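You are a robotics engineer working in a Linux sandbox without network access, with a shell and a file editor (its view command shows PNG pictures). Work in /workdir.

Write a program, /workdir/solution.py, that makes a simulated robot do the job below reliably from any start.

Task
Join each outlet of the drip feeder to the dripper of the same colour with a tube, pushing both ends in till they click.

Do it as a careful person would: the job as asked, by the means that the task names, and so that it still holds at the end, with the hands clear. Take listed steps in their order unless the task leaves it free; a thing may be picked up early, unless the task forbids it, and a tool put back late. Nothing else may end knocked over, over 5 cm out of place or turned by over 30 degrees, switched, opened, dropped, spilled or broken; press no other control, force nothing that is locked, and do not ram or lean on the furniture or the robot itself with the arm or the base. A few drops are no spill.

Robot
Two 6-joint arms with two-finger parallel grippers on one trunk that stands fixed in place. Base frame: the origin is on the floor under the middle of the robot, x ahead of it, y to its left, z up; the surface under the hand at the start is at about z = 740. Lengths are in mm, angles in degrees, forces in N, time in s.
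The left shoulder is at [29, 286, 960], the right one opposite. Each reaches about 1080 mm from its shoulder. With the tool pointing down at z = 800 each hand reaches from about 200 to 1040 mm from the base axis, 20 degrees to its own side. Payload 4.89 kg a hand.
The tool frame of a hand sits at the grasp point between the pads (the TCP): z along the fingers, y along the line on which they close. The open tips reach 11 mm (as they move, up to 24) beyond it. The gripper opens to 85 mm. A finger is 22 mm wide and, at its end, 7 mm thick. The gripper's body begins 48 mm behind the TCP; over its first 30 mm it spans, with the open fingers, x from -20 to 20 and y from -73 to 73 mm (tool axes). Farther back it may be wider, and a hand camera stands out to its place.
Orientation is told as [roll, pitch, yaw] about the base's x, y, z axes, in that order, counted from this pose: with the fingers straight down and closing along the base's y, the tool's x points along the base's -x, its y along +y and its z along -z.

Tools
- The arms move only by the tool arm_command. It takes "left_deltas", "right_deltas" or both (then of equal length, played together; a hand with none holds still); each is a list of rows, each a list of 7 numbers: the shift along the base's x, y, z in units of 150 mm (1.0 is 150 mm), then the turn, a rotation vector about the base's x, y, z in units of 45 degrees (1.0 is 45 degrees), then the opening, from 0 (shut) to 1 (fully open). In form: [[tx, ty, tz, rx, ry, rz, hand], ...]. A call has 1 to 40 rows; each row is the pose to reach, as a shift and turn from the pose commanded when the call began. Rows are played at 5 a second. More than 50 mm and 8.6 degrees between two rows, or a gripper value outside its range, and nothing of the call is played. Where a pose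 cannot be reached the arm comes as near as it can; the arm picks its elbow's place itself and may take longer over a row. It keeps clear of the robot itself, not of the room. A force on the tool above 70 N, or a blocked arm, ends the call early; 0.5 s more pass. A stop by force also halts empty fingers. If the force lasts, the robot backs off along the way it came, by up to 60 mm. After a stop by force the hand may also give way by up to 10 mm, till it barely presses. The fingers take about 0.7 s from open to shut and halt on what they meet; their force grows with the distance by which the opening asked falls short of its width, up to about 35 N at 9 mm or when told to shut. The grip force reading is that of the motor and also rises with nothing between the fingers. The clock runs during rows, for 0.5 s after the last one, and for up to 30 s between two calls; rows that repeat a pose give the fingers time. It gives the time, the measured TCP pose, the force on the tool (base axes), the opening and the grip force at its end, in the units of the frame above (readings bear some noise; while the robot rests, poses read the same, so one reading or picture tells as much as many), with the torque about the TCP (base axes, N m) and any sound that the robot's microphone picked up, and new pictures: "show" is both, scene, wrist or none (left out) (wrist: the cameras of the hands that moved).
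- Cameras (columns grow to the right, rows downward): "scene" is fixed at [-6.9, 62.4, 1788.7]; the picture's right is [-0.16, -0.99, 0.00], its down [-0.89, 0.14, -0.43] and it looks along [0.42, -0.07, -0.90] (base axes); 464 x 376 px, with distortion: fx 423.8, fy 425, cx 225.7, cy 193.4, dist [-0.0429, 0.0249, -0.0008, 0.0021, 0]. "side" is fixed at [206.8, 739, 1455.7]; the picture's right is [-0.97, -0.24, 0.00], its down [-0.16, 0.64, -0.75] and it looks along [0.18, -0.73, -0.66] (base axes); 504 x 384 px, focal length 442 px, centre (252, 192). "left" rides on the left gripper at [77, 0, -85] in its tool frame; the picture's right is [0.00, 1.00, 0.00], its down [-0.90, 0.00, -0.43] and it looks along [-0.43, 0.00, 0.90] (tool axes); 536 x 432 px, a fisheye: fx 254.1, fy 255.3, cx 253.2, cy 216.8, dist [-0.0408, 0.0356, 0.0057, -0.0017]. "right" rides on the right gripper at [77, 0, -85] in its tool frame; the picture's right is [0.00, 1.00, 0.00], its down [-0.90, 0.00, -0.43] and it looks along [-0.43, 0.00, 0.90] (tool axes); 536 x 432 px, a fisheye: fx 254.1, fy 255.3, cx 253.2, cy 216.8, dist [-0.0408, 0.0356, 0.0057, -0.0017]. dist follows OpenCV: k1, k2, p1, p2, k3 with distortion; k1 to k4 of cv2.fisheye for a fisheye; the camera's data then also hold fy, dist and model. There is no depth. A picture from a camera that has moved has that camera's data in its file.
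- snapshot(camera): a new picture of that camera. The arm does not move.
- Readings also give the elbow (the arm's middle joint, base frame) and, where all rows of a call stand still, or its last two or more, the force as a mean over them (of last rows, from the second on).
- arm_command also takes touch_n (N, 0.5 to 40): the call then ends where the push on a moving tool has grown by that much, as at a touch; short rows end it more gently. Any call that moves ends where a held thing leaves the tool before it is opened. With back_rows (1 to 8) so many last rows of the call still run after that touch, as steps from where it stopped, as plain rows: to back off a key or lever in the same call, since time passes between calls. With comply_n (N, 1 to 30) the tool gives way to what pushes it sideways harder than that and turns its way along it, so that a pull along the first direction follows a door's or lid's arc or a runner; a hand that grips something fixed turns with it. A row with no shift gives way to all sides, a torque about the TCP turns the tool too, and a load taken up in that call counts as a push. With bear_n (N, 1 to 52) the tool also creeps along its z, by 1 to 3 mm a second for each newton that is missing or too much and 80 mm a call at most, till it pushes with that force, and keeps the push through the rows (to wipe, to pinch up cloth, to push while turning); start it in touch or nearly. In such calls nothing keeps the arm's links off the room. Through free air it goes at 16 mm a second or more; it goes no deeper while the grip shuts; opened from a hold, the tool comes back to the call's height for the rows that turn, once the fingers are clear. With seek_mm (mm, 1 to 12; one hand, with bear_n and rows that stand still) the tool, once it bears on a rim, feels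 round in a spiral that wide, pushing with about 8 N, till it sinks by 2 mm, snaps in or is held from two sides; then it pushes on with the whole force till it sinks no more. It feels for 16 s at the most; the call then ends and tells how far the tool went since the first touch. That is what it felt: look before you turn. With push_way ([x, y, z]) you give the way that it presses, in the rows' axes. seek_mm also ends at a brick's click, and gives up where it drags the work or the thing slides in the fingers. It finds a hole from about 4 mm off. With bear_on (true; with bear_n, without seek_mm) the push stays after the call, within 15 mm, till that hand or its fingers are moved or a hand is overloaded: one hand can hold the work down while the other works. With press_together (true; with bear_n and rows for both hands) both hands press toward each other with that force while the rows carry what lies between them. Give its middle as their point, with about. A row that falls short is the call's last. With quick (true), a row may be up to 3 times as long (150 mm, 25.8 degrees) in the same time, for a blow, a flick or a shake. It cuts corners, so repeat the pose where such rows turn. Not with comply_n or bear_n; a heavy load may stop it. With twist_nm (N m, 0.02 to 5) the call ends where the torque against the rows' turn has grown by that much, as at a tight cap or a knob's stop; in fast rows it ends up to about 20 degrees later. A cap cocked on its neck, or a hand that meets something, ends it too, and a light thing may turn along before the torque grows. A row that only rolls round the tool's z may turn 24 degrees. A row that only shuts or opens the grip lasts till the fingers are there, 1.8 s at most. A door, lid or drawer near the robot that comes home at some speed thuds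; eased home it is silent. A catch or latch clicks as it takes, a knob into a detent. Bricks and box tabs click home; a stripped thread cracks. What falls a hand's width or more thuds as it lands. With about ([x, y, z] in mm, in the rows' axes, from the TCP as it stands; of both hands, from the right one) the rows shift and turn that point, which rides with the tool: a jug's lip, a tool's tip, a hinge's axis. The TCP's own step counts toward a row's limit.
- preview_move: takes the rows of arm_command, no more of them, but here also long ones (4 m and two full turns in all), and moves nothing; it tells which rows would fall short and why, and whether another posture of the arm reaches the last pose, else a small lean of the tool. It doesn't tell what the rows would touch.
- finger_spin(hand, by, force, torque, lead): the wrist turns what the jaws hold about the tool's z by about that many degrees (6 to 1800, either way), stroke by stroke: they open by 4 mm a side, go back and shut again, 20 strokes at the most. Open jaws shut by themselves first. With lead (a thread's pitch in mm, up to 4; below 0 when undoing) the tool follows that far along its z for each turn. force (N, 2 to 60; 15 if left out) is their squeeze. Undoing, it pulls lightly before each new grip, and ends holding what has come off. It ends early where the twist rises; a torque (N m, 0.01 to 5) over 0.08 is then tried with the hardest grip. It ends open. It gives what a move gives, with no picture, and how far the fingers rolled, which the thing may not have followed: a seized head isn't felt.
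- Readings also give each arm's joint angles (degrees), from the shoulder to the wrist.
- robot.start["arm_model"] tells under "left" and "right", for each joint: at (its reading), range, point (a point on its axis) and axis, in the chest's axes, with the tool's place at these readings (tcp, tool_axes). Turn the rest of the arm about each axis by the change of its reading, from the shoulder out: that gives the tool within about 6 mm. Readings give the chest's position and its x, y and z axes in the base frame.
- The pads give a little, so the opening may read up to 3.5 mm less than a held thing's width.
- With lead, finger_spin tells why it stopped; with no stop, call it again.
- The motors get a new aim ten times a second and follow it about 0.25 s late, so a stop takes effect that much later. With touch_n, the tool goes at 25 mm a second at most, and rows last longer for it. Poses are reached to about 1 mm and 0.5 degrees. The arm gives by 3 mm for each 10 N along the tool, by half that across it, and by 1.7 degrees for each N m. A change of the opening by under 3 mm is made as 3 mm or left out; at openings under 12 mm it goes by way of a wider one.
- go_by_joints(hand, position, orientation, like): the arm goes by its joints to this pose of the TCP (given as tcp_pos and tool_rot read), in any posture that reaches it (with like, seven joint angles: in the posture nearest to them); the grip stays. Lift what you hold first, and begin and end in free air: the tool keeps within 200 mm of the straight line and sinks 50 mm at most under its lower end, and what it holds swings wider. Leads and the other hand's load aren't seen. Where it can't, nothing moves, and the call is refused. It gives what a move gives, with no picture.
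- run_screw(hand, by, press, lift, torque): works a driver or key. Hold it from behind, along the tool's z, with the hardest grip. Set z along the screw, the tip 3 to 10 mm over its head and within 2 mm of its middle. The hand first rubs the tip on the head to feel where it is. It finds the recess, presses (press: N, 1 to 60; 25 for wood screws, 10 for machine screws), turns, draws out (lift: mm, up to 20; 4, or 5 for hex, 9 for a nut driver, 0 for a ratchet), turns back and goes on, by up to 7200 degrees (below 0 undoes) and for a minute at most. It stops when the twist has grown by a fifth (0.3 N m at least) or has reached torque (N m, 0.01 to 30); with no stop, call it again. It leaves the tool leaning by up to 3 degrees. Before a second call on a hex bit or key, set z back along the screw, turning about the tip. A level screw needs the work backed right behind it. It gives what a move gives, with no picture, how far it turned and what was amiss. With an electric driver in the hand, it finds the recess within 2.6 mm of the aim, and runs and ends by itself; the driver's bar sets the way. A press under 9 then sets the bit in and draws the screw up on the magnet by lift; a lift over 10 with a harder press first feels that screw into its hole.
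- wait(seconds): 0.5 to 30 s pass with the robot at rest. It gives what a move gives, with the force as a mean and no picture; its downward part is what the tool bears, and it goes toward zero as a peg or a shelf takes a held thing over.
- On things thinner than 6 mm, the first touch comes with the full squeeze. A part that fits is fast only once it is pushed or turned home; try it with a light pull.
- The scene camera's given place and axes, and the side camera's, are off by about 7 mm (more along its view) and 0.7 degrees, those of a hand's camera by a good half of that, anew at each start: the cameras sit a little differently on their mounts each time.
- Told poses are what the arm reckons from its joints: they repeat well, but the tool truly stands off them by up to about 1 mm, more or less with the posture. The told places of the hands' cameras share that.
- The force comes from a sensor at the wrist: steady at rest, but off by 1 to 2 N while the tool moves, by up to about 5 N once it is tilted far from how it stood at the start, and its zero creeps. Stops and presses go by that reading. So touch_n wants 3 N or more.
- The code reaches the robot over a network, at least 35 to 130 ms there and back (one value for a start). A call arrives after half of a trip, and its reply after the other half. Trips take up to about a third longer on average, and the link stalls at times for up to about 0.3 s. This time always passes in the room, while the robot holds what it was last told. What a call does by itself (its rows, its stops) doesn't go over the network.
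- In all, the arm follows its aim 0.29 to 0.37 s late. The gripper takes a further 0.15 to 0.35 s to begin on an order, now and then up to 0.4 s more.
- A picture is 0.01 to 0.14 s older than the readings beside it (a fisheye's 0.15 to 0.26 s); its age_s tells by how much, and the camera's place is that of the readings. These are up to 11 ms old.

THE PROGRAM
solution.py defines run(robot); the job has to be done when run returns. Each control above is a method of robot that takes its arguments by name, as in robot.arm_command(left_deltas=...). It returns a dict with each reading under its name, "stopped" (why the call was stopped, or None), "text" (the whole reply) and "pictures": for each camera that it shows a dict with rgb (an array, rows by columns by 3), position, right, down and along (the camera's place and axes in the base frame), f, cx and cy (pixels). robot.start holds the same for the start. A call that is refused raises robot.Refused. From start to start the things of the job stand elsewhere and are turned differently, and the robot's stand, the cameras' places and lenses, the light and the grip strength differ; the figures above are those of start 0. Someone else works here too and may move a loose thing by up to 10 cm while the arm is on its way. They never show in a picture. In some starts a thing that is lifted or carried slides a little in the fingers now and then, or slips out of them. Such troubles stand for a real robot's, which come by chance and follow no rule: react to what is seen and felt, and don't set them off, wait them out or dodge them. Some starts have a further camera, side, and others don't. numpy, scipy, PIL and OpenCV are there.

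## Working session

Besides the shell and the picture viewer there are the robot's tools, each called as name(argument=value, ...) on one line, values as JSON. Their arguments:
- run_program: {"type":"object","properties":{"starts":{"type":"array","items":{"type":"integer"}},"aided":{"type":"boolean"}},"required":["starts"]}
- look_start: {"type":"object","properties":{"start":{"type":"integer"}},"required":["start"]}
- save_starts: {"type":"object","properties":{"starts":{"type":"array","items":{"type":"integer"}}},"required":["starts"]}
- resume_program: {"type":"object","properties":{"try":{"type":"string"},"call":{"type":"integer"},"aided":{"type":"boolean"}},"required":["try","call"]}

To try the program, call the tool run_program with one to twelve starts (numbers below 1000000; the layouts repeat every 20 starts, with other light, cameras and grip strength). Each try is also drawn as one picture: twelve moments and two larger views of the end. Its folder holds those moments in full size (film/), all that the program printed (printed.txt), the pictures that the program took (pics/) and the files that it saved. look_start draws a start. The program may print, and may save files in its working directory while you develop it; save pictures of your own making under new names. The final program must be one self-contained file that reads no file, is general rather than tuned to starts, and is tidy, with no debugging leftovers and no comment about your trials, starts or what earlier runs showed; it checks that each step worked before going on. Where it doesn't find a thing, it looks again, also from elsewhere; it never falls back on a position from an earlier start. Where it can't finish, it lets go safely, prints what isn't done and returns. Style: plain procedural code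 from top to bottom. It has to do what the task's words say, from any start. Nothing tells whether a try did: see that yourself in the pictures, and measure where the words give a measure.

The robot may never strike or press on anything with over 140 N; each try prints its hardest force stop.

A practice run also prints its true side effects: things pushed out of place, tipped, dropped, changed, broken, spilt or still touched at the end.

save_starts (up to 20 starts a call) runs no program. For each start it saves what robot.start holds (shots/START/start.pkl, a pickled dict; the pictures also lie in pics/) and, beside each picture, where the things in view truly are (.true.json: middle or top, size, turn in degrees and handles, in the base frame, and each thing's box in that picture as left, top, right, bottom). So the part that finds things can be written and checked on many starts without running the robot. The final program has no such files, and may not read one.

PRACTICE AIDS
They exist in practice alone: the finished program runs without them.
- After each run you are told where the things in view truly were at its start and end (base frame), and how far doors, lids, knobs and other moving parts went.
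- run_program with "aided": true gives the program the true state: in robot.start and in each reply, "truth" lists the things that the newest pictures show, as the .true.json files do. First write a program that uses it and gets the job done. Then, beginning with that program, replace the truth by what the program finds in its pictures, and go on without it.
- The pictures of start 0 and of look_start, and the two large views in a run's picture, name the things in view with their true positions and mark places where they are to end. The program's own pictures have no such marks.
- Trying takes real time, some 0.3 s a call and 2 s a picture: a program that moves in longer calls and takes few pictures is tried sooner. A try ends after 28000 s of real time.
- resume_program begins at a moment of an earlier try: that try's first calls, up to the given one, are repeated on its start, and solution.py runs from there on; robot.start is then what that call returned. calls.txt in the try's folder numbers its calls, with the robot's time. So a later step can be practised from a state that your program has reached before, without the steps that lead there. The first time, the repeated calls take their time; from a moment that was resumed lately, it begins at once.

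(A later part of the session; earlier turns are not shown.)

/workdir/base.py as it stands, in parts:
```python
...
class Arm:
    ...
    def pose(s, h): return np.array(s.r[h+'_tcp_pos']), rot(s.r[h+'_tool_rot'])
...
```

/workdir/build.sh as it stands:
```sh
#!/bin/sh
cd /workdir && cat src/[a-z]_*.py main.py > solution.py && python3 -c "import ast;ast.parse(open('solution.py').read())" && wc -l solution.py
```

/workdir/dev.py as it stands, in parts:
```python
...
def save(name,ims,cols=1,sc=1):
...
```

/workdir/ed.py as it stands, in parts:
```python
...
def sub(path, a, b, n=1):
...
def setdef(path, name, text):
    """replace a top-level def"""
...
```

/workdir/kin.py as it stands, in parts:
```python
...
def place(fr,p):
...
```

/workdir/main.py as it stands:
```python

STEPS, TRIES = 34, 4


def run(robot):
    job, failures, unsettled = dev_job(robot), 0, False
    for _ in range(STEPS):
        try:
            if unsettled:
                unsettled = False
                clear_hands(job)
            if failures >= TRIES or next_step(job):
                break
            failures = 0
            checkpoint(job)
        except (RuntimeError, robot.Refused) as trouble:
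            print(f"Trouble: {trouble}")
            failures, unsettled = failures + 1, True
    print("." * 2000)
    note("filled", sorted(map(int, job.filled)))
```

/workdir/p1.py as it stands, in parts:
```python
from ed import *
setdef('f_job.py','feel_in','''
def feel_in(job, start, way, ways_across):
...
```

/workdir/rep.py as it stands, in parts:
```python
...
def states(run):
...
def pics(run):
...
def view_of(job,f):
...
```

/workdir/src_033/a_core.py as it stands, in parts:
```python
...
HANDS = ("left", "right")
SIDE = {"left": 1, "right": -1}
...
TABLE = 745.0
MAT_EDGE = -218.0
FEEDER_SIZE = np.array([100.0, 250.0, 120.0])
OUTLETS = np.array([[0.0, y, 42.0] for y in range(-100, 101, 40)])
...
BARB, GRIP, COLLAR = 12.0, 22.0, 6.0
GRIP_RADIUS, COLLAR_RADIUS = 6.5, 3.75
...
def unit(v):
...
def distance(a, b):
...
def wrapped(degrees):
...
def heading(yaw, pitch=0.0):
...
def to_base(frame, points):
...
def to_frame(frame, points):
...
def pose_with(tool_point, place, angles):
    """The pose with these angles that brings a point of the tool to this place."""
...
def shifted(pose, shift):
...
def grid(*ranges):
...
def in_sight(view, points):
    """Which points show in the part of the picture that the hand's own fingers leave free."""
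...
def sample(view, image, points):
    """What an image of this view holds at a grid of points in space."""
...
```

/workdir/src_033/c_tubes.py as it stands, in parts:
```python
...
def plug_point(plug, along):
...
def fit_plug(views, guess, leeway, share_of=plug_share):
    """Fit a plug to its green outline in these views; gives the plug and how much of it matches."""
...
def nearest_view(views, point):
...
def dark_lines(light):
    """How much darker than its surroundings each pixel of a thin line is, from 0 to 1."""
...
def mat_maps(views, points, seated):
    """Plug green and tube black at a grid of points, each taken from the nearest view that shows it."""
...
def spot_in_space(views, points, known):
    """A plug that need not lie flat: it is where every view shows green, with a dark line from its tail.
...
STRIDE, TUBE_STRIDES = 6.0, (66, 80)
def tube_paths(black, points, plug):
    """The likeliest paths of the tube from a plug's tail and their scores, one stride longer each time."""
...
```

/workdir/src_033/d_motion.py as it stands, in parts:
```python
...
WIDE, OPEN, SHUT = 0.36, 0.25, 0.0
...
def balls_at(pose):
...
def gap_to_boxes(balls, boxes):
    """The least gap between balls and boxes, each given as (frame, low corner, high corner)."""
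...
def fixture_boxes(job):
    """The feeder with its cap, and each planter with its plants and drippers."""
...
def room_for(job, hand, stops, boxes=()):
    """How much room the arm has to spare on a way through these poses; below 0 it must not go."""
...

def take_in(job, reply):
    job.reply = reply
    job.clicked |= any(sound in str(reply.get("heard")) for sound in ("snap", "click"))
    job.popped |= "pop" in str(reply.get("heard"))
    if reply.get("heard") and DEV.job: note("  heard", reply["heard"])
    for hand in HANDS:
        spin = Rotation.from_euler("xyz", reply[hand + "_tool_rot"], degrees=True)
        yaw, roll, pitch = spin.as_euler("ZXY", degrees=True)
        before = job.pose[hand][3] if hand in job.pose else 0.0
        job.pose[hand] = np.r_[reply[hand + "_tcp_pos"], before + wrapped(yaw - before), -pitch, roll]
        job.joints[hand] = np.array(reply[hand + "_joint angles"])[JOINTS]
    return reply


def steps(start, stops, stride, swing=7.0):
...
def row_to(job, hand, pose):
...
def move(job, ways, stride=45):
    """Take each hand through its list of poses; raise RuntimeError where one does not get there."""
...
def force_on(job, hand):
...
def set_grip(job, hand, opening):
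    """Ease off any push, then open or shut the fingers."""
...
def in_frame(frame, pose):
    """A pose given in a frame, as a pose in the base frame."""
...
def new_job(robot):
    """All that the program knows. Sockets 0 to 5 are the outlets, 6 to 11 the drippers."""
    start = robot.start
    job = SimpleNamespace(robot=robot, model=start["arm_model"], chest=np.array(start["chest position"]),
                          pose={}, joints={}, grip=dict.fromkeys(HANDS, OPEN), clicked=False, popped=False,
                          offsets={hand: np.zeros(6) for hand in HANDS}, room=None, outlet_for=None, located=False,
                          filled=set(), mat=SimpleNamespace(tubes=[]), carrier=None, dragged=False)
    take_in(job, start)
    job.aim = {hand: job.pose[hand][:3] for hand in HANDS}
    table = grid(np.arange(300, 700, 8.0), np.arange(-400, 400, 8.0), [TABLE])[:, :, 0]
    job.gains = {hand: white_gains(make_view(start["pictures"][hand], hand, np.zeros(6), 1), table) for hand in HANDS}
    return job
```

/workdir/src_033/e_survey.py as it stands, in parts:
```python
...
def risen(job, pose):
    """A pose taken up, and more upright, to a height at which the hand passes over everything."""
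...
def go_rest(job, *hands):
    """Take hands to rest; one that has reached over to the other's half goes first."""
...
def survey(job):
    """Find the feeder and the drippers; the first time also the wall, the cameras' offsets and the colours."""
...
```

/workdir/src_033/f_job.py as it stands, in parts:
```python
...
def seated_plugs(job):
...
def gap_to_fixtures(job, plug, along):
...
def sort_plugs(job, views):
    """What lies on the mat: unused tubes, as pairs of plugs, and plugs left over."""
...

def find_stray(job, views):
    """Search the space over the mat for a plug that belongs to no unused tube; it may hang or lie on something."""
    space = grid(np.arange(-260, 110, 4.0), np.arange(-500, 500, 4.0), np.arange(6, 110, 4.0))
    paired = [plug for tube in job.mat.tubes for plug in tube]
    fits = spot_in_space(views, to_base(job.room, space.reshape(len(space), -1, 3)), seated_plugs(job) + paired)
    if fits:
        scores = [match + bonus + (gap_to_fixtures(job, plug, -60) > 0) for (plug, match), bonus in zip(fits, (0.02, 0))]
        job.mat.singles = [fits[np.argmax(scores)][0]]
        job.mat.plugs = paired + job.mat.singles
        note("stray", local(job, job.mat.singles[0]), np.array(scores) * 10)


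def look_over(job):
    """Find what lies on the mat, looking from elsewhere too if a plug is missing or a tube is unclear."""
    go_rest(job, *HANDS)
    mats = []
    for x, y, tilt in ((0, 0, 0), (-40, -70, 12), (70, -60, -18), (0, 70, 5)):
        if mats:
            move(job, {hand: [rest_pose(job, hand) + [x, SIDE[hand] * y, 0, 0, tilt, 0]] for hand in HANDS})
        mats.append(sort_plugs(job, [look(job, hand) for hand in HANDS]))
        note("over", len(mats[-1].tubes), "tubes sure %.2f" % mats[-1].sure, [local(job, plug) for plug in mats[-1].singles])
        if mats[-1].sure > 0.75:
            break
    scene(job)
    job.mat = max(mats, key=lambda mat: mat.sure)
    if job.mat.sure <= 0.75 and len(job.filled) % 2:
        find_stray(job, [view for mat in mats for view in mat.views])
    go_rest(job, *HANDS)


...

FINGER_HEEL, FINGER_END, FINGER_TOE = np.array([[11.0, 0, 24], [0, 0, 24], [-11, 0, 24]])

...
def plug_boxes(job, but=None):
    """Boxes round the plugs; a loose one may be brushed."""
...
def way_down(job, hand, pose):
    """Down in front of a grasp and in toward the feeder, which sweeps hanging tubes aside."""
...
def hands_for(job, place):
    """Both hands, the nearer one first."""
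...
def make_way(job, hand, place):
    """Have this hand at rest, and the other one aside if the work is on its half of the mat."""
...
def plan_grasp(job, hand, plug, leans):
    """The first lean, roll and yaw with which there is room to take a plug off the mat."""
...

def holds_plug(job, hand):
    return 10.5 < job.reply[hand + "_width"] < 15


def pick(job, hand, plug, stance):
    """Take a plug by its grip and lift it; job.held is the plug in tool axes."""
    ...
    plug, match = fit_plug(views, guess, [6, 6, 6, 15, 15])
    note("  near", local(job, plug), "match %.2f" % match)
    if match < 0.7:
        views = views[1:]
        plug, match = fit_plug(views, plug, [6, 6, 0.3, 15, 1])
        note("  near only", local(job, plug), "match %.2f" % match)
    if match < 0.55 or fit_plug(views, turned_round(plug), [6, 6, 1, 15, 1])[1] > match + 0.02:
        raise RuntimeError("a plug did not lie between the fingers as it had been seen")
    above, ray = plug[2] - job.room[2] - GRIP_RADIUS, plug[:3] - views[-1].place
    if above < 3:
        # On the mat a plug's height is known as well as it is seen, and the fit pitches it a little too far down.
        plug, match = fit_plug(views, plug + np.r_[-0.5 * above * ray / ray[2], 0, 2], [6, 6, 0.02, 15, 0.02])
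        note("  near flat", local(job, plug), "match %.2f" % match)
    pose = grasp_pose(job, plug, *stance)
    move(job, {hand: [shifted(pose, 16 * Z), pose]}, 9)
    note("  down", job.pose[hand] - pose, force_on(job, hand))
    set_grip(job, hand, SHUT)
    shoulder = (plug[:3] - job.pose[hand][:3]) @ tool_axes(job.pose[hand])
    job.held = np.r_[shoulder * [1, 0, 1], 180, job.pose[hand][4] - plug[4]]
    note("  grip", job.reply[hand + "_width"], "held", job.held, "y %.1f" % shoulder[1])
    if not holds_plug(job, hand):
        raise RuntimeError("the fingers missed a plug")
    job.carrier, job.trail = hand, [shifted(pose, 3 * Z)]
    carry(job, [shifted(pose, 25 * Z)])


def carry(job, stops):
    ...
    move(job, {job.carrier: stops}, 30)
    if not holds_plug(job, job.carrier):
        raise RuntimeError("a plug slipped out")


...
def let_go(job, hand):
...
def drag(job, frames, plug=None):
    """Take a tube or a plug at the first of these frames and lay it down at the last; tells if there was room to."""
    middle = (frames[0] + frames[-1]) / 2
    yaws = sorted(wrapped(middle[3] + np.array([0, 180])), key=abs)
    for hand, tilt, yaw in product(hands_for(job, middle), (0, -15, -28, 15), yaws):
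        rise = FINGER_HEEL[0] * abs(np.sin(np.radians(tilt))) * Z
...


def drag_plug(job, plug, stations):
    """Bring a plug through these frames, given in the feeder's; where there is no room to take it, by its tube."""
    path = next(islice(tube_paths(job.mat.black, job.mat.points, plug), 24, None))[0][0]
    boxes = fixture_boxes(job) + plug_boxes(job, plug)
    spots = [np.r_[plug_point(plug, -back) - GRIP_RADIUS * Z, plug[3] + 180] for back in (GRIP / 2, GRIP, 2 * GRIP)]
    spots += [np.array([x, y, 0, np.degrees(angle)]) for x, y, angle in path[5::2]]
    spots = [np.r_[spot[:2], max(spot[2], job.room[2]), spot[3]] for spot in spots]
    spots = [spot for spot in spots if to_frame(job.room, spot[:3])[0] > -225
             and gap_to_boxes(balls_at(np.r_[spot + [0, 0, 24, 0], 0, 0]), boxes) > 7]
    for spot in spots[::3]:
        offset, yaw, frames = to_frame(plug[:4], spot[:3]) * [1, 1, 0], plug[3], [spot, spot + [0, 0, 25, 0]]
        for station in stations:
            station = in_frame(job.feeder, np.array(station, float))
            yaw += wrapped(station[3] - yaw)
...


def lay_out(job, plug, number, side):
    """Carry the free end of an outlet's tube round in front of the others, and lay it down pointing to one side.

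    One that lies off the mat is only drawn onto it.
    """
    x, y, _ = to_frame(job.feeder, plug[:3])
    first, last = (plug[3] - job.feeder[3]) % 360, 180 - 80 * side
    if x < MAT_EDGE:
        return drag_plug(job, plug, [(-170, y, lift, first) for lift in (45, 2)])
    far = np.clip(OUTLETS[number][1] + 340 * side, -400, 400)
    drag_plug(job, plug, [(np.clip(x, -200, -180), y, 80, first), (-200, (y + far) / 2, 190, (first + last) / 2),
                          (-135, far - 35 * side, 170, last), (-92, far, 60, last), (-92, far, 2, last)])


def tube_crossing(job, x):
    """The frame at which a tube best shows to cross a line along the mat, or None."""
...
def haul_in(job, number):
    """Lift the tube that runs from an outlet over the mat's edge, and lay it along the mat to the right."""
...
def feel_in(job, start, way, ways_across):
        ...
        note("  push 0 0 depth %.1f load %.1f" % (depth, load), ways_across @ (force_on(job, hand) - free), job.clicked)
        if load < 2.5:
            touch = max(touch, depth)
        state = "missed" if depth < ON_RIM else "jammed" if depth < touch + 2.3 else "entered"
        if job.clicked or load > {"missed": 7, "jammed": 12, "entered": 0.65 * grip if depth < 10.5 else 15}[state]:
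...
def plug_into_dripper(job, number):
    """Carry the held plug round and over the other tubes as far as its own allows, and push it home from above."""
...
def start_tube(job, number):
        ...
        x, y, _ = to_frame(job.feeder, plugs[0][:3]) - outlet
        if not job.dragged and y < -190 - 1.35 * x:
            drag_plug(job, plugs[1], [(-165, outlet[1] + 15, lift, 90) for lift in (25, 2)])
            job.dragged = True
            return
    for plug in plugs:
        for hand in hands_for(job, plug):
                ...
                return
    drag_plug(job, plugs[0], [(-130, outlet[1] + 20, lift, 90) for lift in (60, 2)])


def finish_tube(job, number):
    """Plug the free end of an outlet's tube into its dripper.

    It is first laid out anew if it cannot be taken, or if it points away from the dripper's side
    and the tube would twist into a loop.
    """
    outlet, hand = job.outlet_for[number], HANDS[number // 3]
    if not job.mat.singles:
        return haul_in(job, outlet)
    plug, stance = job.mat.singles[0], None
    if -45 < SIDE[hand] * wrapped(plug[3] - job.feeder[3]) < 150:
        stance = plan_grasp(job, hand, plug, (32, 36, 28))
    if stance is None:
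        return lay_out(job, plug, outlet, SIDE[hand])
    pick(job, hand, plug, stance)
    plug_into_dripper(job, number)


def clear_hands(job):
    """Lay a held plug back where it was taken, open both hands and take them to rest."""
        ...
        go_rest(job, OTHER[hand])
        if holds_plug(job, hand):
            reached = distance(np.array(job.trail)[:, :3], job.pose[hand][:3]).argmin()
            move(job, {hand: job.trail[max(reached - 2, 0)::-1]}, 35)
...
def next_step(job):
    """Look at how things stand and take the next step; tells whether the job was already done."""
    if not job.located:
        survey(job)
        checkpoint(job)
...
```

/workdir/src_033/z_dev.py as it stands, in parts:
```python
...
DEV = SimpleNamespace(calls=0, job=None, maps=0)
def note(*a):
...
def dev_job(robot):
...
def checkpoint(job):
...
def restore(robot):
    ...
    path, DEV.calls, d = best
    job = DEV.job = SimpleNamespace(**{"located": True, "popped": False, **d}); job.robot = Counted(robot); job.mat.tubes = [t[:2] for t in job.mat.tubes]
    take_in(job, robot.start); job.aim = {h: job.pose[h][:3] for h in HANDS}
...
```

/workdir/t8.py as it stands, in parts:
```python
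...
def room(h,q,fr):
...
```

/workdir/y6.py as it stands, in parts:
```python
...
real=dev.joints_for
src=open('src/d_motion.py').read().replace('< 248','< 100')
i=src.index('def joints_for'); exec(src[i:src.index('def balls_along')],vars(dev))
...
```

View /workdir/v/a.png

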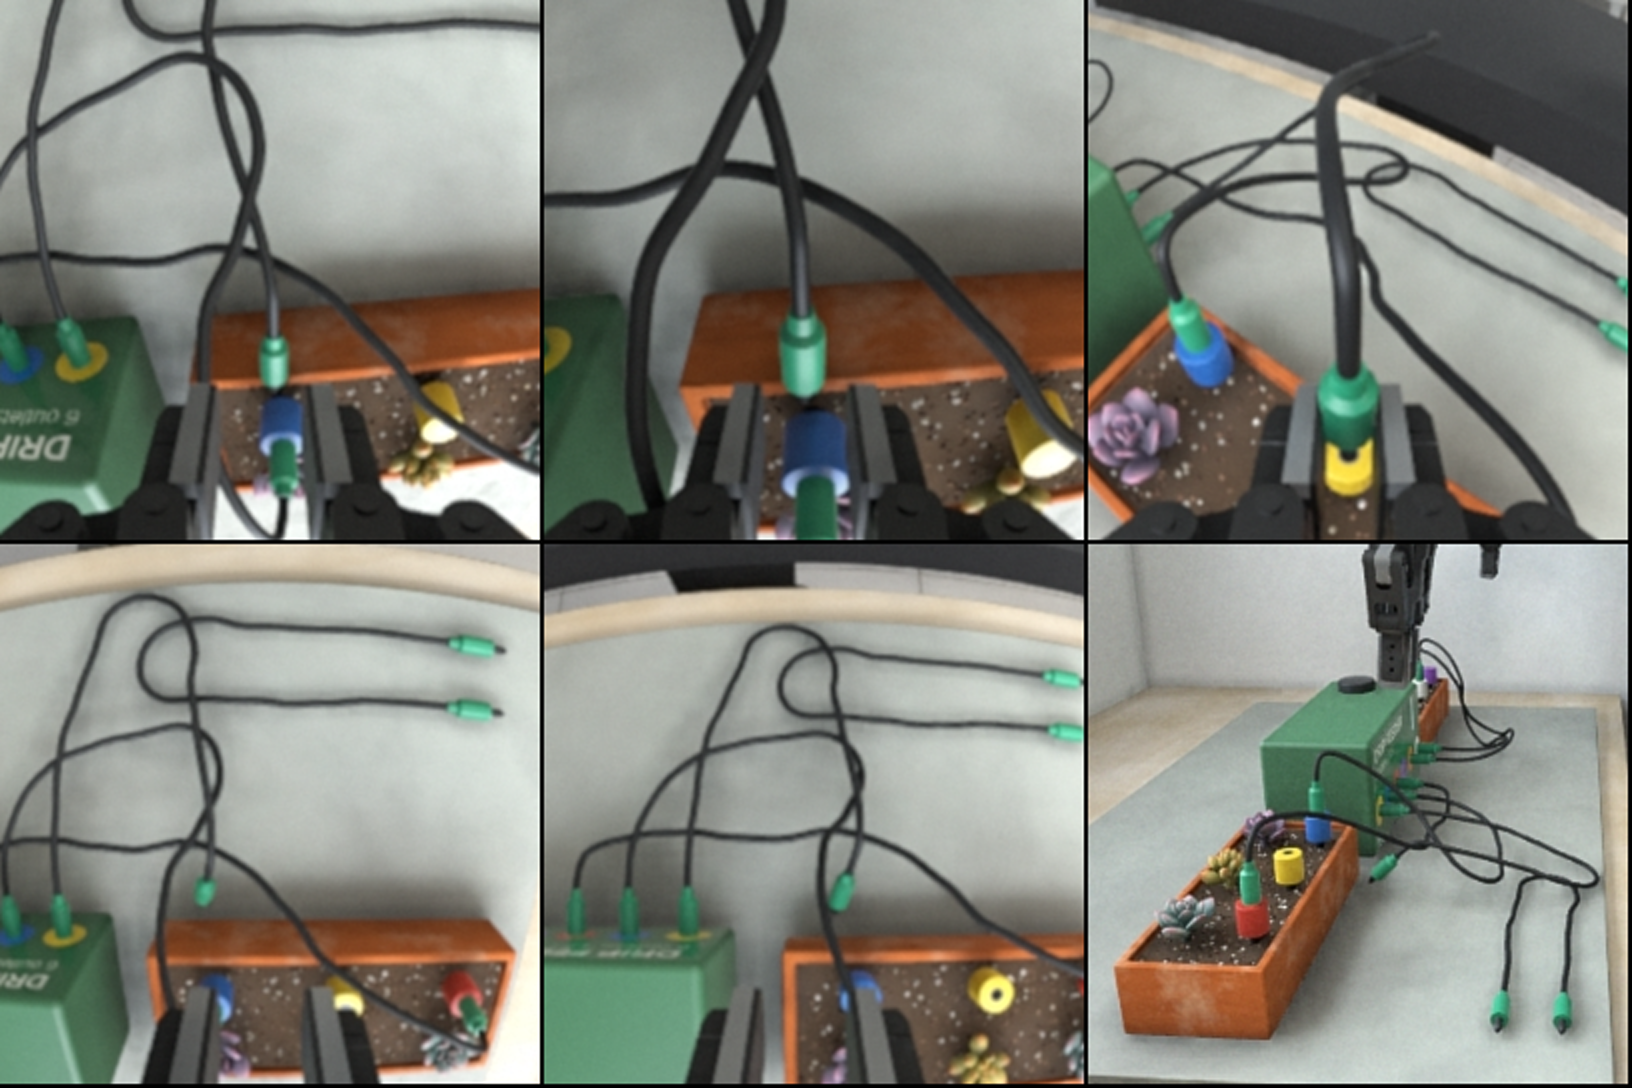

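```bash
cd /workdir && python3 - <<'E'
from ed import *
f='f_job.py'
sub(f,'''    note("  down", job.pose[hand] - pose, force_on(job, hand))
''','''    note("  down", job.pose[hand] - pose, force_on(job, hand))
    if distance(job.pose[hand][:3], pose[:3]) > 4:
        raise RuntimeError("something was in the way of the fingers")
''')
sub(f,'''        if load < 2.5:
            touch = max(touch, depth)
''','''        if load < 2.5 and not job.clicked:
            touch = max(touch, depth)
        if touch > 10:
            raise RuntimeError("a plug had slid back in the fingers")
''')
sub(f,'''    if -45 < SIDE[hand] * wrapped(plug[3] - job.feeder[3]) < 150:
''','''    on_mat = plug[2] < job.room[2] + 15 and gap_to_fixtures(job, plug, 0) > 25
    if on_mat and -45 < SIDE[hand] * wrapped(plug[3] - job.feeder[3]) < 150:
''')
sub(f,'''    It is first laid out anew if it cannot be taken, or if it points away from the dripper's side
    and the tube would twist into a loop.''','''    It is first laid out anew if it does not lie free on the mat, or if it points away from the
    dripper's side and the tube would twist into a loop.''')
sub(f,'''    first, last = (plug[3] - job.feeder[3]) % 360, 180 - 80 * side
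''','''    usual = 180 - 70 * np.sign(y - OUTLETS[number][1])
    first, last = usual + wrapped(plug[3] - job.feeder[3] - usual), 180 - 80 * side
''')
sub(f,'(0, -15, -28, 15), yaws','(0, -15, -28, 15, 30), yaws')
E
cat > z5.py <<'E'
from z3 import *
import x3, y5
dev.note=print
exec(open('src/c_tubes.py').read(),vars(dev))
R='runs/034_start6017/pics/'
for fs in (['540_left','543_right','546_left','548_right','551_left','553_right','556_left','558_right'],['693_left','695_right','698_left','700_right','703_left','705_right','708_left','710_right']):
    job=SimpleNamespace(**states('032_start6017')[-1]); job.mat=SimpleNamespace(tubes=[x[:2] for x in job.mat.tubes])
    V=[view_of(job,R+f+'.png') for f in fs]
    mats=[sort_plugs(job,V[k:k+2]) for k in range(0,len(V),2)]; job.mat=max(mats,key=lambda m:m.sure); job.f=0; job.tubegrip=False
    find_stray(job,V); go_rest(job,*HANDS); print(sorted(job.filled))
    try: finish_tube(job,1)
    except RuntimeError as e: print('TROUBLE',e)
E
python3 z5.py 2>&1 | cut -c1-160 | head -60
```

```text
  space 0.73
stray [2.5, 203.6, 57.4, 354.2, -19.3] [ 6.46 16.45]
[np.int64(0), np.int64(1), np.int64(3), np.int64(4), np.int64(5), 6, 8, 9, 10]
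drag left [-18.14 205.67  82.21] [-88.39 379.55  26.  ] yaw -5 to 101 tilt 0
  grip 12.9 [0 0 0]
  space 0.80
stray [-15.5, 194.4, 17.3, -16.7, -48.6] [18.38 18.13]
[np.int64(0), np.int64(1), np.int64(3), np.int64(4), np.int64(5), 6, 8, 9, 10]
drag left [-29.39 198.57  51.34] [-89.47 385.68  26.  ] yaw -16 to 101 tilt 0
  grip 12.9 [0 0 0]
```

```bash
cd /workdir && ./build.sh && python3 lint.py
```

```text
1512 solution.py
unused: ['run', 'time', 'traceback', 'truth_held']
unused local truth_near {'job'}
```

resume_program(try="032_start6017", call=490)

```text
start 6017: the program ran to its end; ended at 754 s after 136 calls; force stops 3, the hardest at 70 N; side effects: dr trough0 was pushed out of place; picture: runs/035_start6017/film.png
truly, at the start (base frame, mm): drip tube middle [280.0, 180.0, 752.0]; tube end middle [257.0, 304.0, 755.0], turned 41.0 degrees; tube end middle [301.0, 305.0, 755.0], turned 33.0 degrees; drip tube middle [283.0, -105.0, 752.0]; tube end middle [260.0, 19.0, 755.0], turned 41.0 degrees; tube end middle [304.0, 20.0, 755.0], turned 33.0 degrees; drip tube middle [286.0, -390.0, 752.0]; tube end middle [263.0, -266.0, 755.0], turned 41.0 degrees; tube end middle [307.0, -265.0, 755.0], turned 33.0 degrees; drip tube middle [368.0, 181.0, 752.0]; tube end middle [345.0, 305.0, 755.0], turned 41.0 degrees; tube end middle [389.0, 306.0, 755.0], turned 33.0 degrees; drip tube middle [371.0, -104.0, 752.0]; tube end middle [348.0, 20.0, 755.0], turned 41.0 degrees; tube end middle [392.0, 21.0, 755.0], turned 33.0 degrees; drip tube middle [374.0, -389.0, 752.0]
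truly, at the end (base frame, mm): drip tube middle [218.0, 213.0, 748.0]; tube end middle [265.0, 327.0, 756.0], turned -33.0 degrees; tube end middle [296.0, 314.0, 756.0], turned -32.0 degrees; drip tube middle [355.0, 167.0, 834.0]; tube end middle [421.0, 305.0, 810.0], turned -159.0 degrees; tube end middle [414.0, 28.0, 791.0], turned 88.0 degrees; drip tube middle [391.0, -189.0, 823.0]; tube end middle [483.0, -273.0, 840.0], turned 155.0 degrees; tube end middle [403.0, -92.0, 791.0], turned 84.0 degrees; drip tube middle [318.0, 112.0, 862.0]; tube end middle [220.0, 190.0, 809.0], turned 28.0 degrees; tube end middle [421.0, 67.0, 791.0], turned 123.0 degrees; drip tube middle [330.0, 144.0, 828.0]; tube end middle [399.0, 281.0, 839.0], turned -179.0 degrees; tube end middle [412.0, -12.0, 791.0], turned 83.0 degrees; drip tube middle [395.0, -246.0, 824.0]
6.2, 6.5, 156.9, 0.0]]
  732   space 0.88
  732 stray [-45.9, -62.0, 41.8, -5.9, -1.2] [16.5 16.2]
  739 pick [-45.9, -62.0, 41.8, -5.9, -1.2] right 15 0 -5.228689422916148
  742   fit [-46.2, -62.3, 41.1, -5.7, -9.6] match 0.72
  747   near [-36.8, -63.1, 33.1, -7.1, 7.3] match 0.76
Trouble: a move was stopped: stopped in row 5 (right hand): the force on the tool passed its limit at 70 N (the readings are from after the stop); the commanded pose is now the measured one
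................................................................................................................................................................................................................................................................................................................................................................................................................................................................................................................................................................................................................................................................................................................................................................................................................................................................................................................................................................................................................................................................................................................................................................................................................................................................................................................................................................................................................................................................................................................................................................................................................................................................................................................................................................................................................................................................................................................................................................................................................................................................................
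  754 filled [5, 9, 10]
```

```bash
cd /workdir && python3 show.py 035_start6017 | cut -c1-400 | head -40; sed -n '490,545p' runs/035_start6017/calls.txt | cut -c1-150 | tail -36
```

```text
586 restored /workdir/runs/032_start6017/state_435.pkl
588 over 1 tubes sure -0.18 []
592 over 1 tubes sure -0.06 []
598 over 1 tubes sure 0.50 [[-14.0 211.8 6.5 173.4 0.0]]
602 over 1 tubes sure -0.07 []
602 space 0.75
602 stray [2.4 203.7 59.4 354.8 -15.0] [6.4 16.3]
607 drag left [-18.8 205.6 82.5] [-88.3 379.1 26 ] yaw -5 to 101 tilt 0 | grip 0.0 [-0.3 0.2 0.3]
Trouble: the fingers missed a tube
622 over 1 tubes sure 0.50 [[5.0 196.4 6.5 5.6 -0.0]]
626 over 1 tubes sure -0.05 []
630 over 1 tubes sure 0.50 [[-1.4 198.7 6.5 -1.8 -0.0]]
636 over 1 tubes sure 0.50 [[5.9 192.6 6.5 17.0 0.0]]
636 space 0.74
636 stray [-6.5 197.8 23.5 -0.7 -33.1] [15.9 5.7]
641 drag left [-43.4 198.2 65 ] [-85.6 363.7 26 ] yaw -0 to 101 tilt 0 | grip 3.1 [-0.1 0.2 0.1] | heard pop
Trouble: a move was stopped: stopped in row 15 (left hand): the force on the tool passed its limit at 70 N (the readings are from after the stop); the commanded pose is now the measured one
666 seated 0 [0.1 0 ]
666 seated 1 [0 0.]
666 seated 3 [0.2 0.1]
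666 seated 4 [0 0.]
666 seated 5 [0.9 1.3]
666 seated 6 [0.8]
666 seated 8 [0.]
666 seated 9 [11.2]
666 seated 10 [11.2]
670 over 2 tubes sure -0.64 [[-8.6 124.5 6.5 -9.1 -0.0] [-35.0 -40.3 6.5 -5.4 -0.0] [-229.3 261.4 6.5 338.8 0.0] [-176.8 406.0 6.5 59.7 -0.0]]
676 over 1 tubes sure -0.69 [[-27.3 -48.7 6.5 -7.9 -0.0] [-11.8 43.4 6.5 -10.0 -0.0] [-0.4 132.5 6.5 -9.9 -0.0] [-241.1 286.3 6.5 156.6 -0.0] [-176.5 406.6 6.5 60.4 0.0] [-5.5 87.2 6.5 346.5 -0.0]]
683 over 3 tubes sure 0.30 [[-47.9 -49.8 6.5 -9.5 0.0] [-145.5 392.3 6.5 58.1 -0.0] [-44.9 404.8 6.5 -86.1 0.0]]
690 over 2 tubes sure -0.64 [[-8.1 115.0 6.5 -5.5 -0.0] [-252.2 255.2 6.5 162.1 -0.0] [-33.1 -30.3 6.5 -3.9 -0.0] [4.9 371.5 6.5 282.7 -0.0]]
690 space 0.88
690 stray [-46.5 -61.8 41.5 -6.8 -1.7] [16.8 16.3]
696 pick [-46.5 -61.8 41.5 -6.8 -1.7] right 15 0 -6.203495850049677 | fit [-46.8 -61.9 41.3 -6.2 -7.5] match 0.68 | near [-37.1 -62.6 33.3 -8.0 8.1] match 0.80
Trouble: a move was stopped: stopped in row 5 (right hand): the force on the tool passed its limit at 70 N (the readings are from after the stop); the commanded pose is now the measured one
714 over 1 tubes sure -0.60 [[-8.5 123.5 6.5 -9.5 -0.0] [-33.9 -40.9 6.5 -5.6 -0.0] [-253.1 271.1 6.5 157.5 -0.0] [-176.5 406.1 6.5 60.2 -0.0] [10.5 393.4 6.5 -17.2 0.0] [-13.7 78.0 6.5 345.1 -0.0]]
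719 over 1 tubes sure -0.69 [[-26.1 -48.2 6.5 -6.6 -0.0] [-11.6 43.3 6.5 -8.5 -0.0] [-25.9 136.3 6.5 171.4 0.0] [-241.6 287.2 6.5 155.4 -0.0] [-176.7 406.4 6.5 60.0 0.0] [-5.3 88.2 6.5 -8.4 -0.0]]
726 over 3 tubes sure 0.40 [[-47.1 -49.3 6.5 -5.8 0.0] [-145.8 392.0 6.5 58.2 -0.0] [-45.6 404.3 6.5 -86.0 0.0]]
732 over 1 tubes sure -0.50 [[-8.3 114.2 6.5 -8.5 -0.0] [-33.3 -31.2 6.5 -4.1 -0.0] [-251.7 255.7 6.5 161.3 -0.0] [-176.9 405.8 6.5 60.0 -0.0] [5.1 372.0 6.5 281.2 -0.0] [-35.2 76.2 6.5 156.9 0.0]]
732 space 0.88
732 stray [-45.9 -62.0 41.8 -5.9 -1.2] [16.5 16.2]
510 603.1 s snapshot
511 607.3 s arm_command
512 607.7 s preview_move
513 610.6 s arm_command
514 611.9 s arm_command
515 613.1 s arm_command
516 614.0 s arm_command
517 614.9 s arm_command
518 616.4 s arm_command
519 617.9 s arm_command
520 619.5 s arm_command
521 620.6 s wait
522 620.6 s snapshot
523 621.7 s wait
524 621.7 s snapshot
525 623.6 s arm_command
526 624.6 s wait
527 624.6 s snapshot
528 625.7 s wait
529 625.8 s snapshot
530 628.4 s arm_command
531 629.4 s wait
532 629.5 s snapshot
533 630.5 s wait
534 630.6 s snapshot
535 633.8 s arm_command
536 634.8 s wait
537 634.9 s snapshot
538 635.9 s wait
539 636.0 s snapshot
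540 636.8 s snapshot
541 640.9 s arm_command
542 641.2 s preview_move
543 644.3 s arm_command
544 645.6 s arm_command
545 647.1 s arm_command
```

View /workdir/runs/035_start6017/film.png

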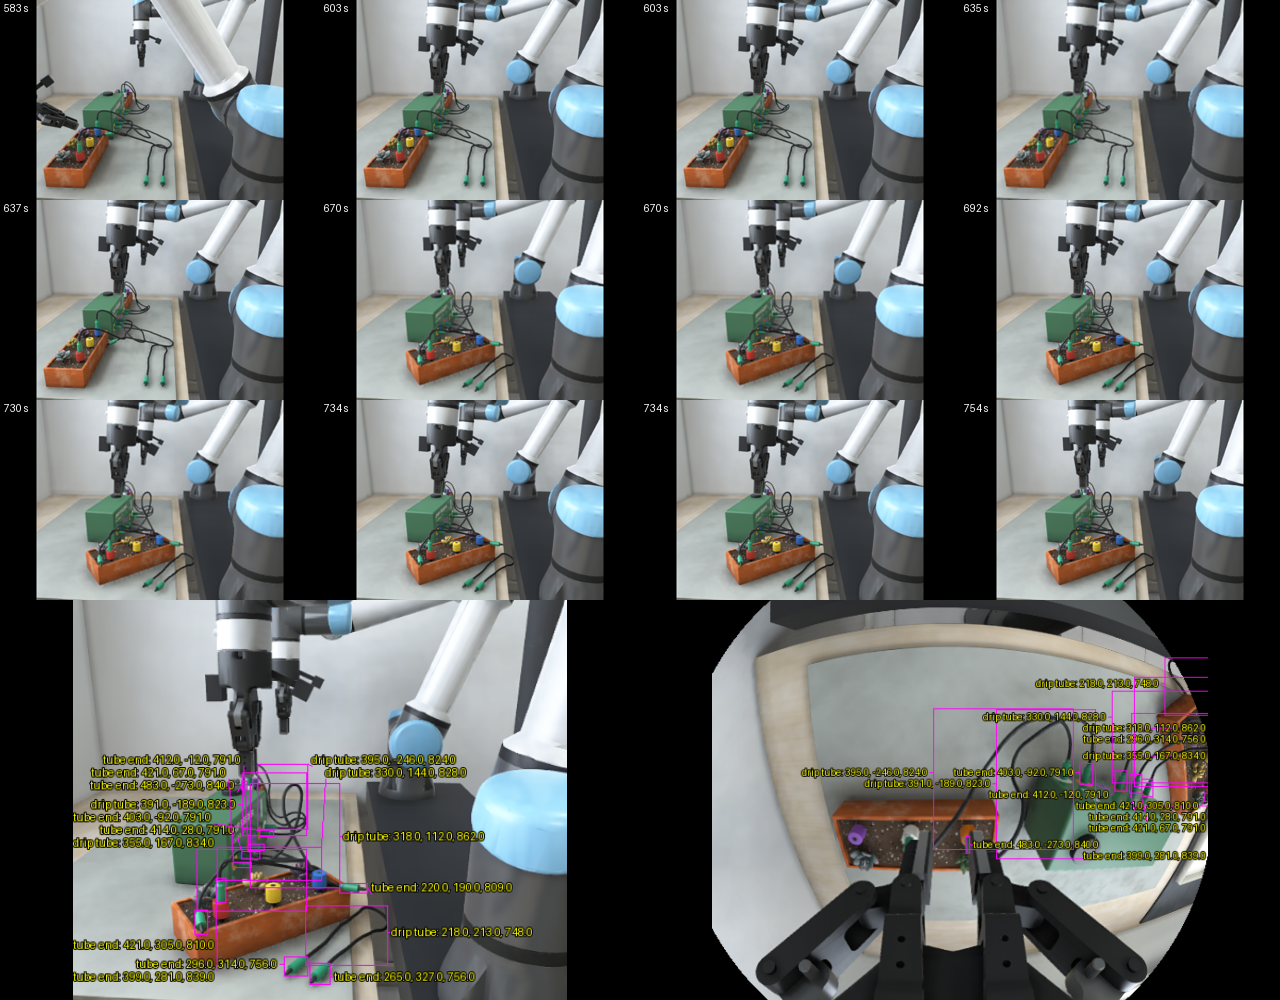

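```bash
cd /workdir && grep -h -A1 " drag " runs/03[0-3]*/printed.txt | grep grip | awk '{print int($3)}' | sort | uniq -c; python3 - <<'E'
from ed import *
f='d_motion.py'
setdef(f,'move','''def move(job, ways, stride=FAST):
    """Take each hand through its list of poses; raise RuntimeError where one does not get there.

    Once anything has gone wrong, all but the fast moves through free air stop at a touch or a taut tube.
    """
    poses = {hand: steps(job.pose[hand], stops, stride) for hand, stops in ways.items()}
    count = max(map(len, poses.values()))
    guard = {"touch_n": 10} if job.wary and stride < FAST else {}
    for part in np.array_split(np.arange(count), -(-count // 24)):
        goals = {hand: [way[min(k, len(way) - 1)] for k in part] for hand, way in poses.items()}
        rows = {hand + "_deltas": [row_to(job, hand, goal) for goal in goals[hand]] for hand in ways}
        reply = take_in(job, job.robot.arm_command(**rows, **guard))
        job.aim.update({hand: job.pose[hand][:3] for hand in ways})
        if reply["stopped"]:
            job.located = False
            raise RuntimeError(f"a move was stopped: {reply['stopped']}")
        misses = np.array([job.pose[hand] - goals[hand][-1] for hand in ways])
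        if np.abs(misses[:, :3]).max() > 15 or np.abs(misses[:, 3:]).max() > 5:
            note("short", reply["text"])
            raise RuntimeError("an arm fell short of its goal")
''')
sub(f,'''def take_in(job, reply):''','''FAST = 45  # the stride of a move through free air


def take_in(job, reply):''')
sub(f,'carrier=None, dragged=False)','carrier=None, dragged=False, wary=False)')
f='f_job.py'
setdef(f,'holds_plug','''def holds(job, hand, widths=PLUG_WIDTHS):
    return widths[0] < job.reply[hand + "_width"] < widths[1]


def close_on(job, hand, widths):
    """Shut the fingers on a plug or a tube; job.trail will be the way that it is carried."""
    set_grip(job, hand, SHUT)
    note("  grip", job.reply[hand + "_width"], force_on(job, hand))
    if not holds(job, hand, widths):
        raise RuntimeError("the fingers did not get hold of what they reached for")
    job.carrier, job.widths, job.trail = hand, widths, [shifted(job.pose[hand], 3 * Z)]
''')
sub(f,'''FINGER_HEEL, FINGER_END,''','''PLUG_WIDTHS, TUBE_WIDTHS = (10.5, 15), (1.2, 6)
FINGER_HEEL, FINGER_END,''')
sub(f,'''    set_grip(job, hand, SHUT)
    shoulder = (plug[:3]''','''    close_on(job, hand, PLUG_WIDTHS)
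    shoulder = (plug[:3]''')
sub(f,'''    note("  grip", job.reply[hand + "_width"], "held", job.held, "y %.1f" % shoulder[1])
    if not holds_plug(job, hand):
        raise RuntimeError("the fingers missed a plug")
    job.carrier, job.trail = hand, [shifted(pose, 3 * Z)]
''','''    note("  held", job.held, "y %.1f" % shoulder[1])
''')
sub(f,'''    if not holds_plug(job, job.carrier):
        raise RuntimeError("a plug slipped out")''','''    if not holds(job, job.carrier, job.widths):
        raise RuntimeError("a plug or tube slipped out of the fingers")''')
sub(f,'''        if not holds_plug(job, hand):
            break''','''        if not holds(job, hand):
            break''')
sub(f,'''        if holds_plug(job, hand):
            reached''','''        if holds(job, hand, job.widths):
            reached''')
sub(f,'''    above, ray = plug[2] - job.room[2] - GRIP_RADIUS, plug[:3] - views[-1].place
    if above < 3:
        # On the mat a plug's height is known as well as it is seen, and the fit pitches it a little too far down.
        plug, match = fit_plug(views, plug + np.r_[-0.5 * above * ray / ray[2], 0, 2], [6, 6, 0.02, 15, 0.02])
''','''    # These views tell a plug's height only roughly and pitch it a little too far down.
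    lying, ray = job.room[2] + GRIP_RADIUS, plug[:3] - views[-1].place
    height = (plug[2] + lying) / 2 if min(plug[2], guess[2] - 4) < lying + 3 > guess[2] - 6 else guess[2]
    plug, match = fit_plug(views, plug + np.r_[(height - plug[2]) * ray / ray[2], 0, 2], [6, 6, 0.02, 15, 0.02])
''')
sub(f,'''    height = (plug[2] + lying) / 2 if min(plug[2], guess[2] - 4) < lying + 3 > guess[2] - 6 else guess[2]
''','''    height = (plug[2] + lying) / 2 if guess[2] < lying + 8 else guess[2]
''')
sub(f,'''        note("  near flat", local''','''    note("  near flat", local''')
setdef(f,'drag','''def drag(job, frames, widths, boxes):
    """Take a tube or a plug at the first of these frames and lay it down at the last; tells if there was room to."""
    middle = (frames[0] + frames[-1]) / 2
    yaws = sorted(wrapped(middle[3] + np.array([0, 180])), key=abs)
    for hand, tilt, yaw in product(hands_for(job, middle), (0, -15, -28, 15, 30), yaws):
        rise = FINGER_HEEL[0] * abs(np.sin(np.radians(tilt))) * Z
        start, *stops = (pose_with(FINGER_END, frame[:3] + rise, [frame[3] + yaw - middle[3], tilt, 0]) for frame in frames)
        if gap_to_boxes(balls_at(start), fixture_boxes(job)) > 5:
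            make_way(job, hand, min(start, *stops, key=lambda pose: SIDE[hand] * pose[1])[:3])
            if room_for(job, hand, way_down(job, hand, start) + stops + [risen(job, stops[-1])], boxes) > -0.5:
                break
    else:
        return False
    note("drag", hand, to_frame(job.room, start[:3]), to_frame(job.room, stops[-1][:3]), "yaw %.0f to %.0f" % (start[3], stops[-1][3]), "tilt", tilt)
    job.grip[hand] = WIDE
    move(job, {hand: way_down(job, hand, start)[:-1]})
    move(job, {hand: [start]}, 9)
    close_on(job, hand, widths)
    carry(job, stops)
    let_go(job, hand)
    return True
''')
setdef(f,'drag_plug','''def drag_plug(job, plug, stations):
    """Bring a plug through these frames, given in the feeder's; tells if there was room to."""
    for back in (GRIP / 2, GRIP):
        spot = np.r_[plug_point(plug, -back), plug[3]]
        spot[2] = max(spot[2] - GRIP_RADIUS, job.room[2])
        frames = [spot, spot + [0, 0, 25, 0]]
        for station in stations:
            station = in_frame(job.feeder, np.array(station, float))
            frames.append(np.r_[to_base(station, -back * X), frames[-1][3] + wrapped(station[3] - frames[-1][3])])
        if to_frame(job.room, spot[:3])[0] > TABLE_EDGE and drag(job, frames, PLUG_WIDTHS, plug_boxes(job, plug)):
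            return True
    return False
''')
sub(f,'''    drag_plug(job, plug, [(np.clip(x, -200, -180), y, 80, first), (-200, (y + far) / 2, 190, (first + last) / 2),
                          (-135, far - 35 * side, 170, last), (-92, far, 60, last), (-92, far, 2, last)])''','''    return drag_plug(job, plug, [(np.clip(x, -200, -180), y, 80, first), (-200, (y + far) / 2, 190, (first + last) / 2),
                                 (-135, far - 35 * side, 170, last), (-92, far, 60, last), (-92, far, 2, last)])''')
sub(f,'''    One that lies off the mat is only drawn onto it.
''','''    One that lies off the mat is only drawn onto it. Tells if there was room to.
''')
setdef(f,'tube_crossing','''def lies_clear(job, spot):
    """Whether a tube lies low along a frame's x, as the views agree, with no other tube beside it."""
    points = to_base(spot, grid(np.arange(-12, 13, 1.5), np.arange(-30, 31, 1.5), [3])[:, :, 0])
    views = sorted(job.mat.views, key=lambda view: distance(view.place, spot[:3]))
    darks = [dark_lines(sample(view, view.rgb.max(-1), points)) for view in views[:4] if in_sight(view, spot[:3])]
    along = [dark[:, 16:25].max(1).mean() for dark in darks]
    return min(along, default=0) > 0.35 and np.delete(darks[0], np.s_[13:28], 1)[:, 3:-3].max() < 0.35


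def clear_spots(job, tail):
    """Frames where the tube from a seated plug's tail lies clear, each with the length up to there; the last first."""
    view = nearest_view(job.mat.views, tail)
    black = mat_maps([view], job.mat.points, [])[1]
    shown = view.place + (tail - view.place) * (job.room[2] + GRIP_RADIUS - view.place[2]) / (tail - view.place)[2]
    plug = np.r_[shown + (GRIP + COLLAR) * heading(job.feeder[3]), job.feeder[3], 0]
    path = next(islice(tube_paths(black, job.mat.points, plug), 52, None))[0][0]
    spots = [(np.array([x, y, job.room[2], np.degrees(angle)]), STRIDE * k) for k, (x, y, angle) in enumerate(path)]
    DEV.path = black, path
    return [(spot, length) for spot, length in spots[:22:-1]
            if to_frame(job.room, spot[:3])[0] > TABLE_EDGE and lies_clear(job, spot)]
''')
setdef(f,'haul_in','''def haul_in(job, number, side):
    """Lift an outlet's tube, so that its free end comes off whatever it hangs over, and lay it down to one side."""
    tail, last = to_base(job.feeder, OUTLETS[number] - (GRIP + COLLAR) * X), job.feeder[3] + 180 - 85 * side
    for start, length in clear_spots(job, tail)[::3]:
        note("haul", to_frame(job.room, start[:3]), start[3] - job.room[3], length)
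        high, wide, down = (to_base(np.r_[tail, job.feeder[3]], 0.82 * length * unit(np.array(way)))
                            for way in ([-4, 2 * side, 10], [-6, 8 * side, 4], [-6, 8 * side, 0]))
        frames = [start, start + [0, 0, 40, 0], np.r_[high, (start[3] + last) / 2], np.r_[wide, last],
                  np.r_[down[:2], job.room[2] + 2, last]]
        if drag(job, frames, TUBE_WIDTHS, plug_boxes(job)):
            return
    raise RuntimeError("the free end of a tube could not be reached")
''')
sub(f,'''        if not job.dragged and y < -190 - 1.35 * x:
            drag_plug(job, plugs[1], [(-165, outlet[1] + 15, lift, 90) for lift in (25, 2)])
            job.dragged = True
            return
''','''        if not job.dragged and y < -190 - 1.35 * x:
            job.dragged = drag_plug(job, plugs[1], [(-165, outlet[1] + 15, lift, 90) for lift in (25, 2)])
            if job.dragged:
                return
''')
sub(f,'''    drag_plug(job, plugs[0], [(-130, outlet[1] + 20, lift, 90) for lift in (60, 2)])
''','''    if not any(drag_plug(job, plug, [(-130, outlet[1] + 20, lift, 90) for lift in (60, 2)]) for plug in plugs):
        raise RuntimeError("there was no room to take an unused tube")
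''')
setdef(f,'finish_tube','''def finish_tube(job, number):
    """Plug the free end of an outlet's tube into its dripper.

    It is first laid out anew if it does not lie free on the mat, or if it points away from the
    dripper's side and the tube would twist into a loop. If it cannot be got at, its tube is.
    """
    outlet, hand = job.outlet_for[number], HANDS[number // 3]
    for plug in job.mat.singles[:1]:
        lies_free = plug[2] < job.room[2] + 15 and gap_to_fixtures(job, plug, 0) > 25
        if lies_free and -45 < SIDE[hand] * wrapped(plug[3] - job.feeder[3]) < 150:
            stance = plan_grasp(job, hand, plug, (32, 36, 28))
            if stance is not None:
                pick(job, hand, plug, stance)
                return plug_into_dripper(job, number)
        if job.failures < 2 and lay_out(job, plug, outlet, SIDE[hand]):
            return
    haul_in(job, outlet, SIDE[hand])
''')
sub(f,'''        find_stray(job, [view for mat in mats for view in mat.views])
''','''        job.mat.views, job.wary = [view for mat in mats for view in mat.views], True
        find_stray(job)
''')
sub(f,'def find_stray(job, views):','def find_stray(job):')
sub(f,'''    fits = spot_in_space(views, to_base(job.room, space.reshape(len(space), -1, 3)), seated_plugs(job) + paired)
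''','''    fits = spot_in_space(job.mat.views, to_base(job.room, space.reshape(len(space), -1, 3)), seated_plugs(job) + paired)
''')
sub(f,'''    if not job.located:
        survey(job)''','''    if job.popped or not job.located:
        survey(job)''')
sub('a_core.py','MAT_EDGE = -218.0','MAT_EDGE, TABLE_EDGE = -218.0, -225.0')
sub('d_motion.py','wary=False)','wary=False, failures=0)')
sub('z_dev.py','"popped": False,','"popped": False, "wary": True, "failures": 1,')
open('main.py','w').write('''STEPS, TRIES = 40, 5


def run(robot):
    job, unsettled = dev_job(robot), False
    for _ in range(STEPS):
        try:
            if unsettled:
                unsettled = False
                clear_hands(job)
            if job.failures >= TRIES or next_step(job):
                break
            job.failures = 0
            checkpoint(job)
        except (RuntimeError, robot.Refused) as trouble:
            print(f"Trouble: {trouble}")
            job.failures += 1
            job.wary = unsettled = True
    print("." * 2000)
    note("filled", sorted(map(int, job.filled)))
''')
E
./build.sh; python3 lint.py
sed -i 's/find_stray(job,V)/job.mat.views=V; job.failures=0; find_stray(job)/' z4.py z5.py
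cat > z6.py <<'E'
from z3 import *
import x3, y5
dev.note=print
exec(open('src/c_tubes.py').read(),vars(dev))
R='runs/034_start6017/pics/'; R5=[f for f in pics('035_start6017') if 'scene' not in f]
sets=[[R+f+'.png' for f in fs] for fs in (['540_left','543_right','546_left','548_right','551_left','553_right','556_left','558_right'],['693_left','695_right','698_left','700_right','703_left','705_right','708_left','710_right'])]+[R5[8:16]]
ims=[]
for fs in sets:
    job=SimpleNamespace(**states('032_start6017')[-1]); job.mat=SimpleNamespace(tubes=[x[:2] for x in job.mat.tubes])
    V=[view_of(job,f) for f in fs]
    mats=[sort_plugs(job,V[k:k+2]) for k in range(0,len(V),2)]; job.mat=max(mats,key=lambda m:m.sure); job.f=0; job.tubegrip=True
    job.mat.views=V; job.failures=2; find_stray(job); go_rest(job,*HANDS)
    try: finish_tube(job,1)
    except RuntimeError as e: print('TROUBLE',e)
    S=clear_spots(job,to_base(job.feeder,OUTLETS[5]-28*X)); b,path=DEV.path
    im=np.dstack([255-b*300]*3).clip(0,255).astype(np.uint8).copy(); c=lambda p: tuple(int(a) for a in ((p[:2]-job.mat.points[0,0,:2])/1.5)[::-1])
    for p in path: cv2.circle(im,c(p),1,(255,0,0),-1)
    for s,l in S: cv2.circle(im,c(s),3,(0,160,0),1)
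    ims.append(im[:250,330:680])
save('v/a.png',ims,3,1.5)
E
python3 z6.py
```

```text
    139 12
      3 3
1529 solution.py
unused: ['run', 'time', 'traceback', 'truth_held']
unused local truth_near {'job'}
  space 0.73
stray [2.5, 203.6, 57.4, 354.2, -19.3] [ 6.46 16.45]
TROUBLE the free end of a tube could not be reached
  space 0.80
stray [-15.5, 194.4, 17.3, -16.7, -48.6] [18.38 18.13]
haul [-164.51  193.54    0.  ] -6.000000000000005 282.0
drag left [-164.51  193.54   24.  ] [-166.74  284.99   26.  ] yaw -5 to 96 tilt 0
  grip 4.5 [0 0 0]
  space 0.74
stray [-6.5, 197.8, 23.5, -0.7, -33.1] [15.86  5.7 ]
haul [-216.03  155.5     0.  ] 77.99999999999996 222.0
drag left [-216.03  155.5    24.  ] [-137.22  245.63   26.  ] yaw 79 to 96 tilt 0
  grip 4.5 [0 0 0]
```

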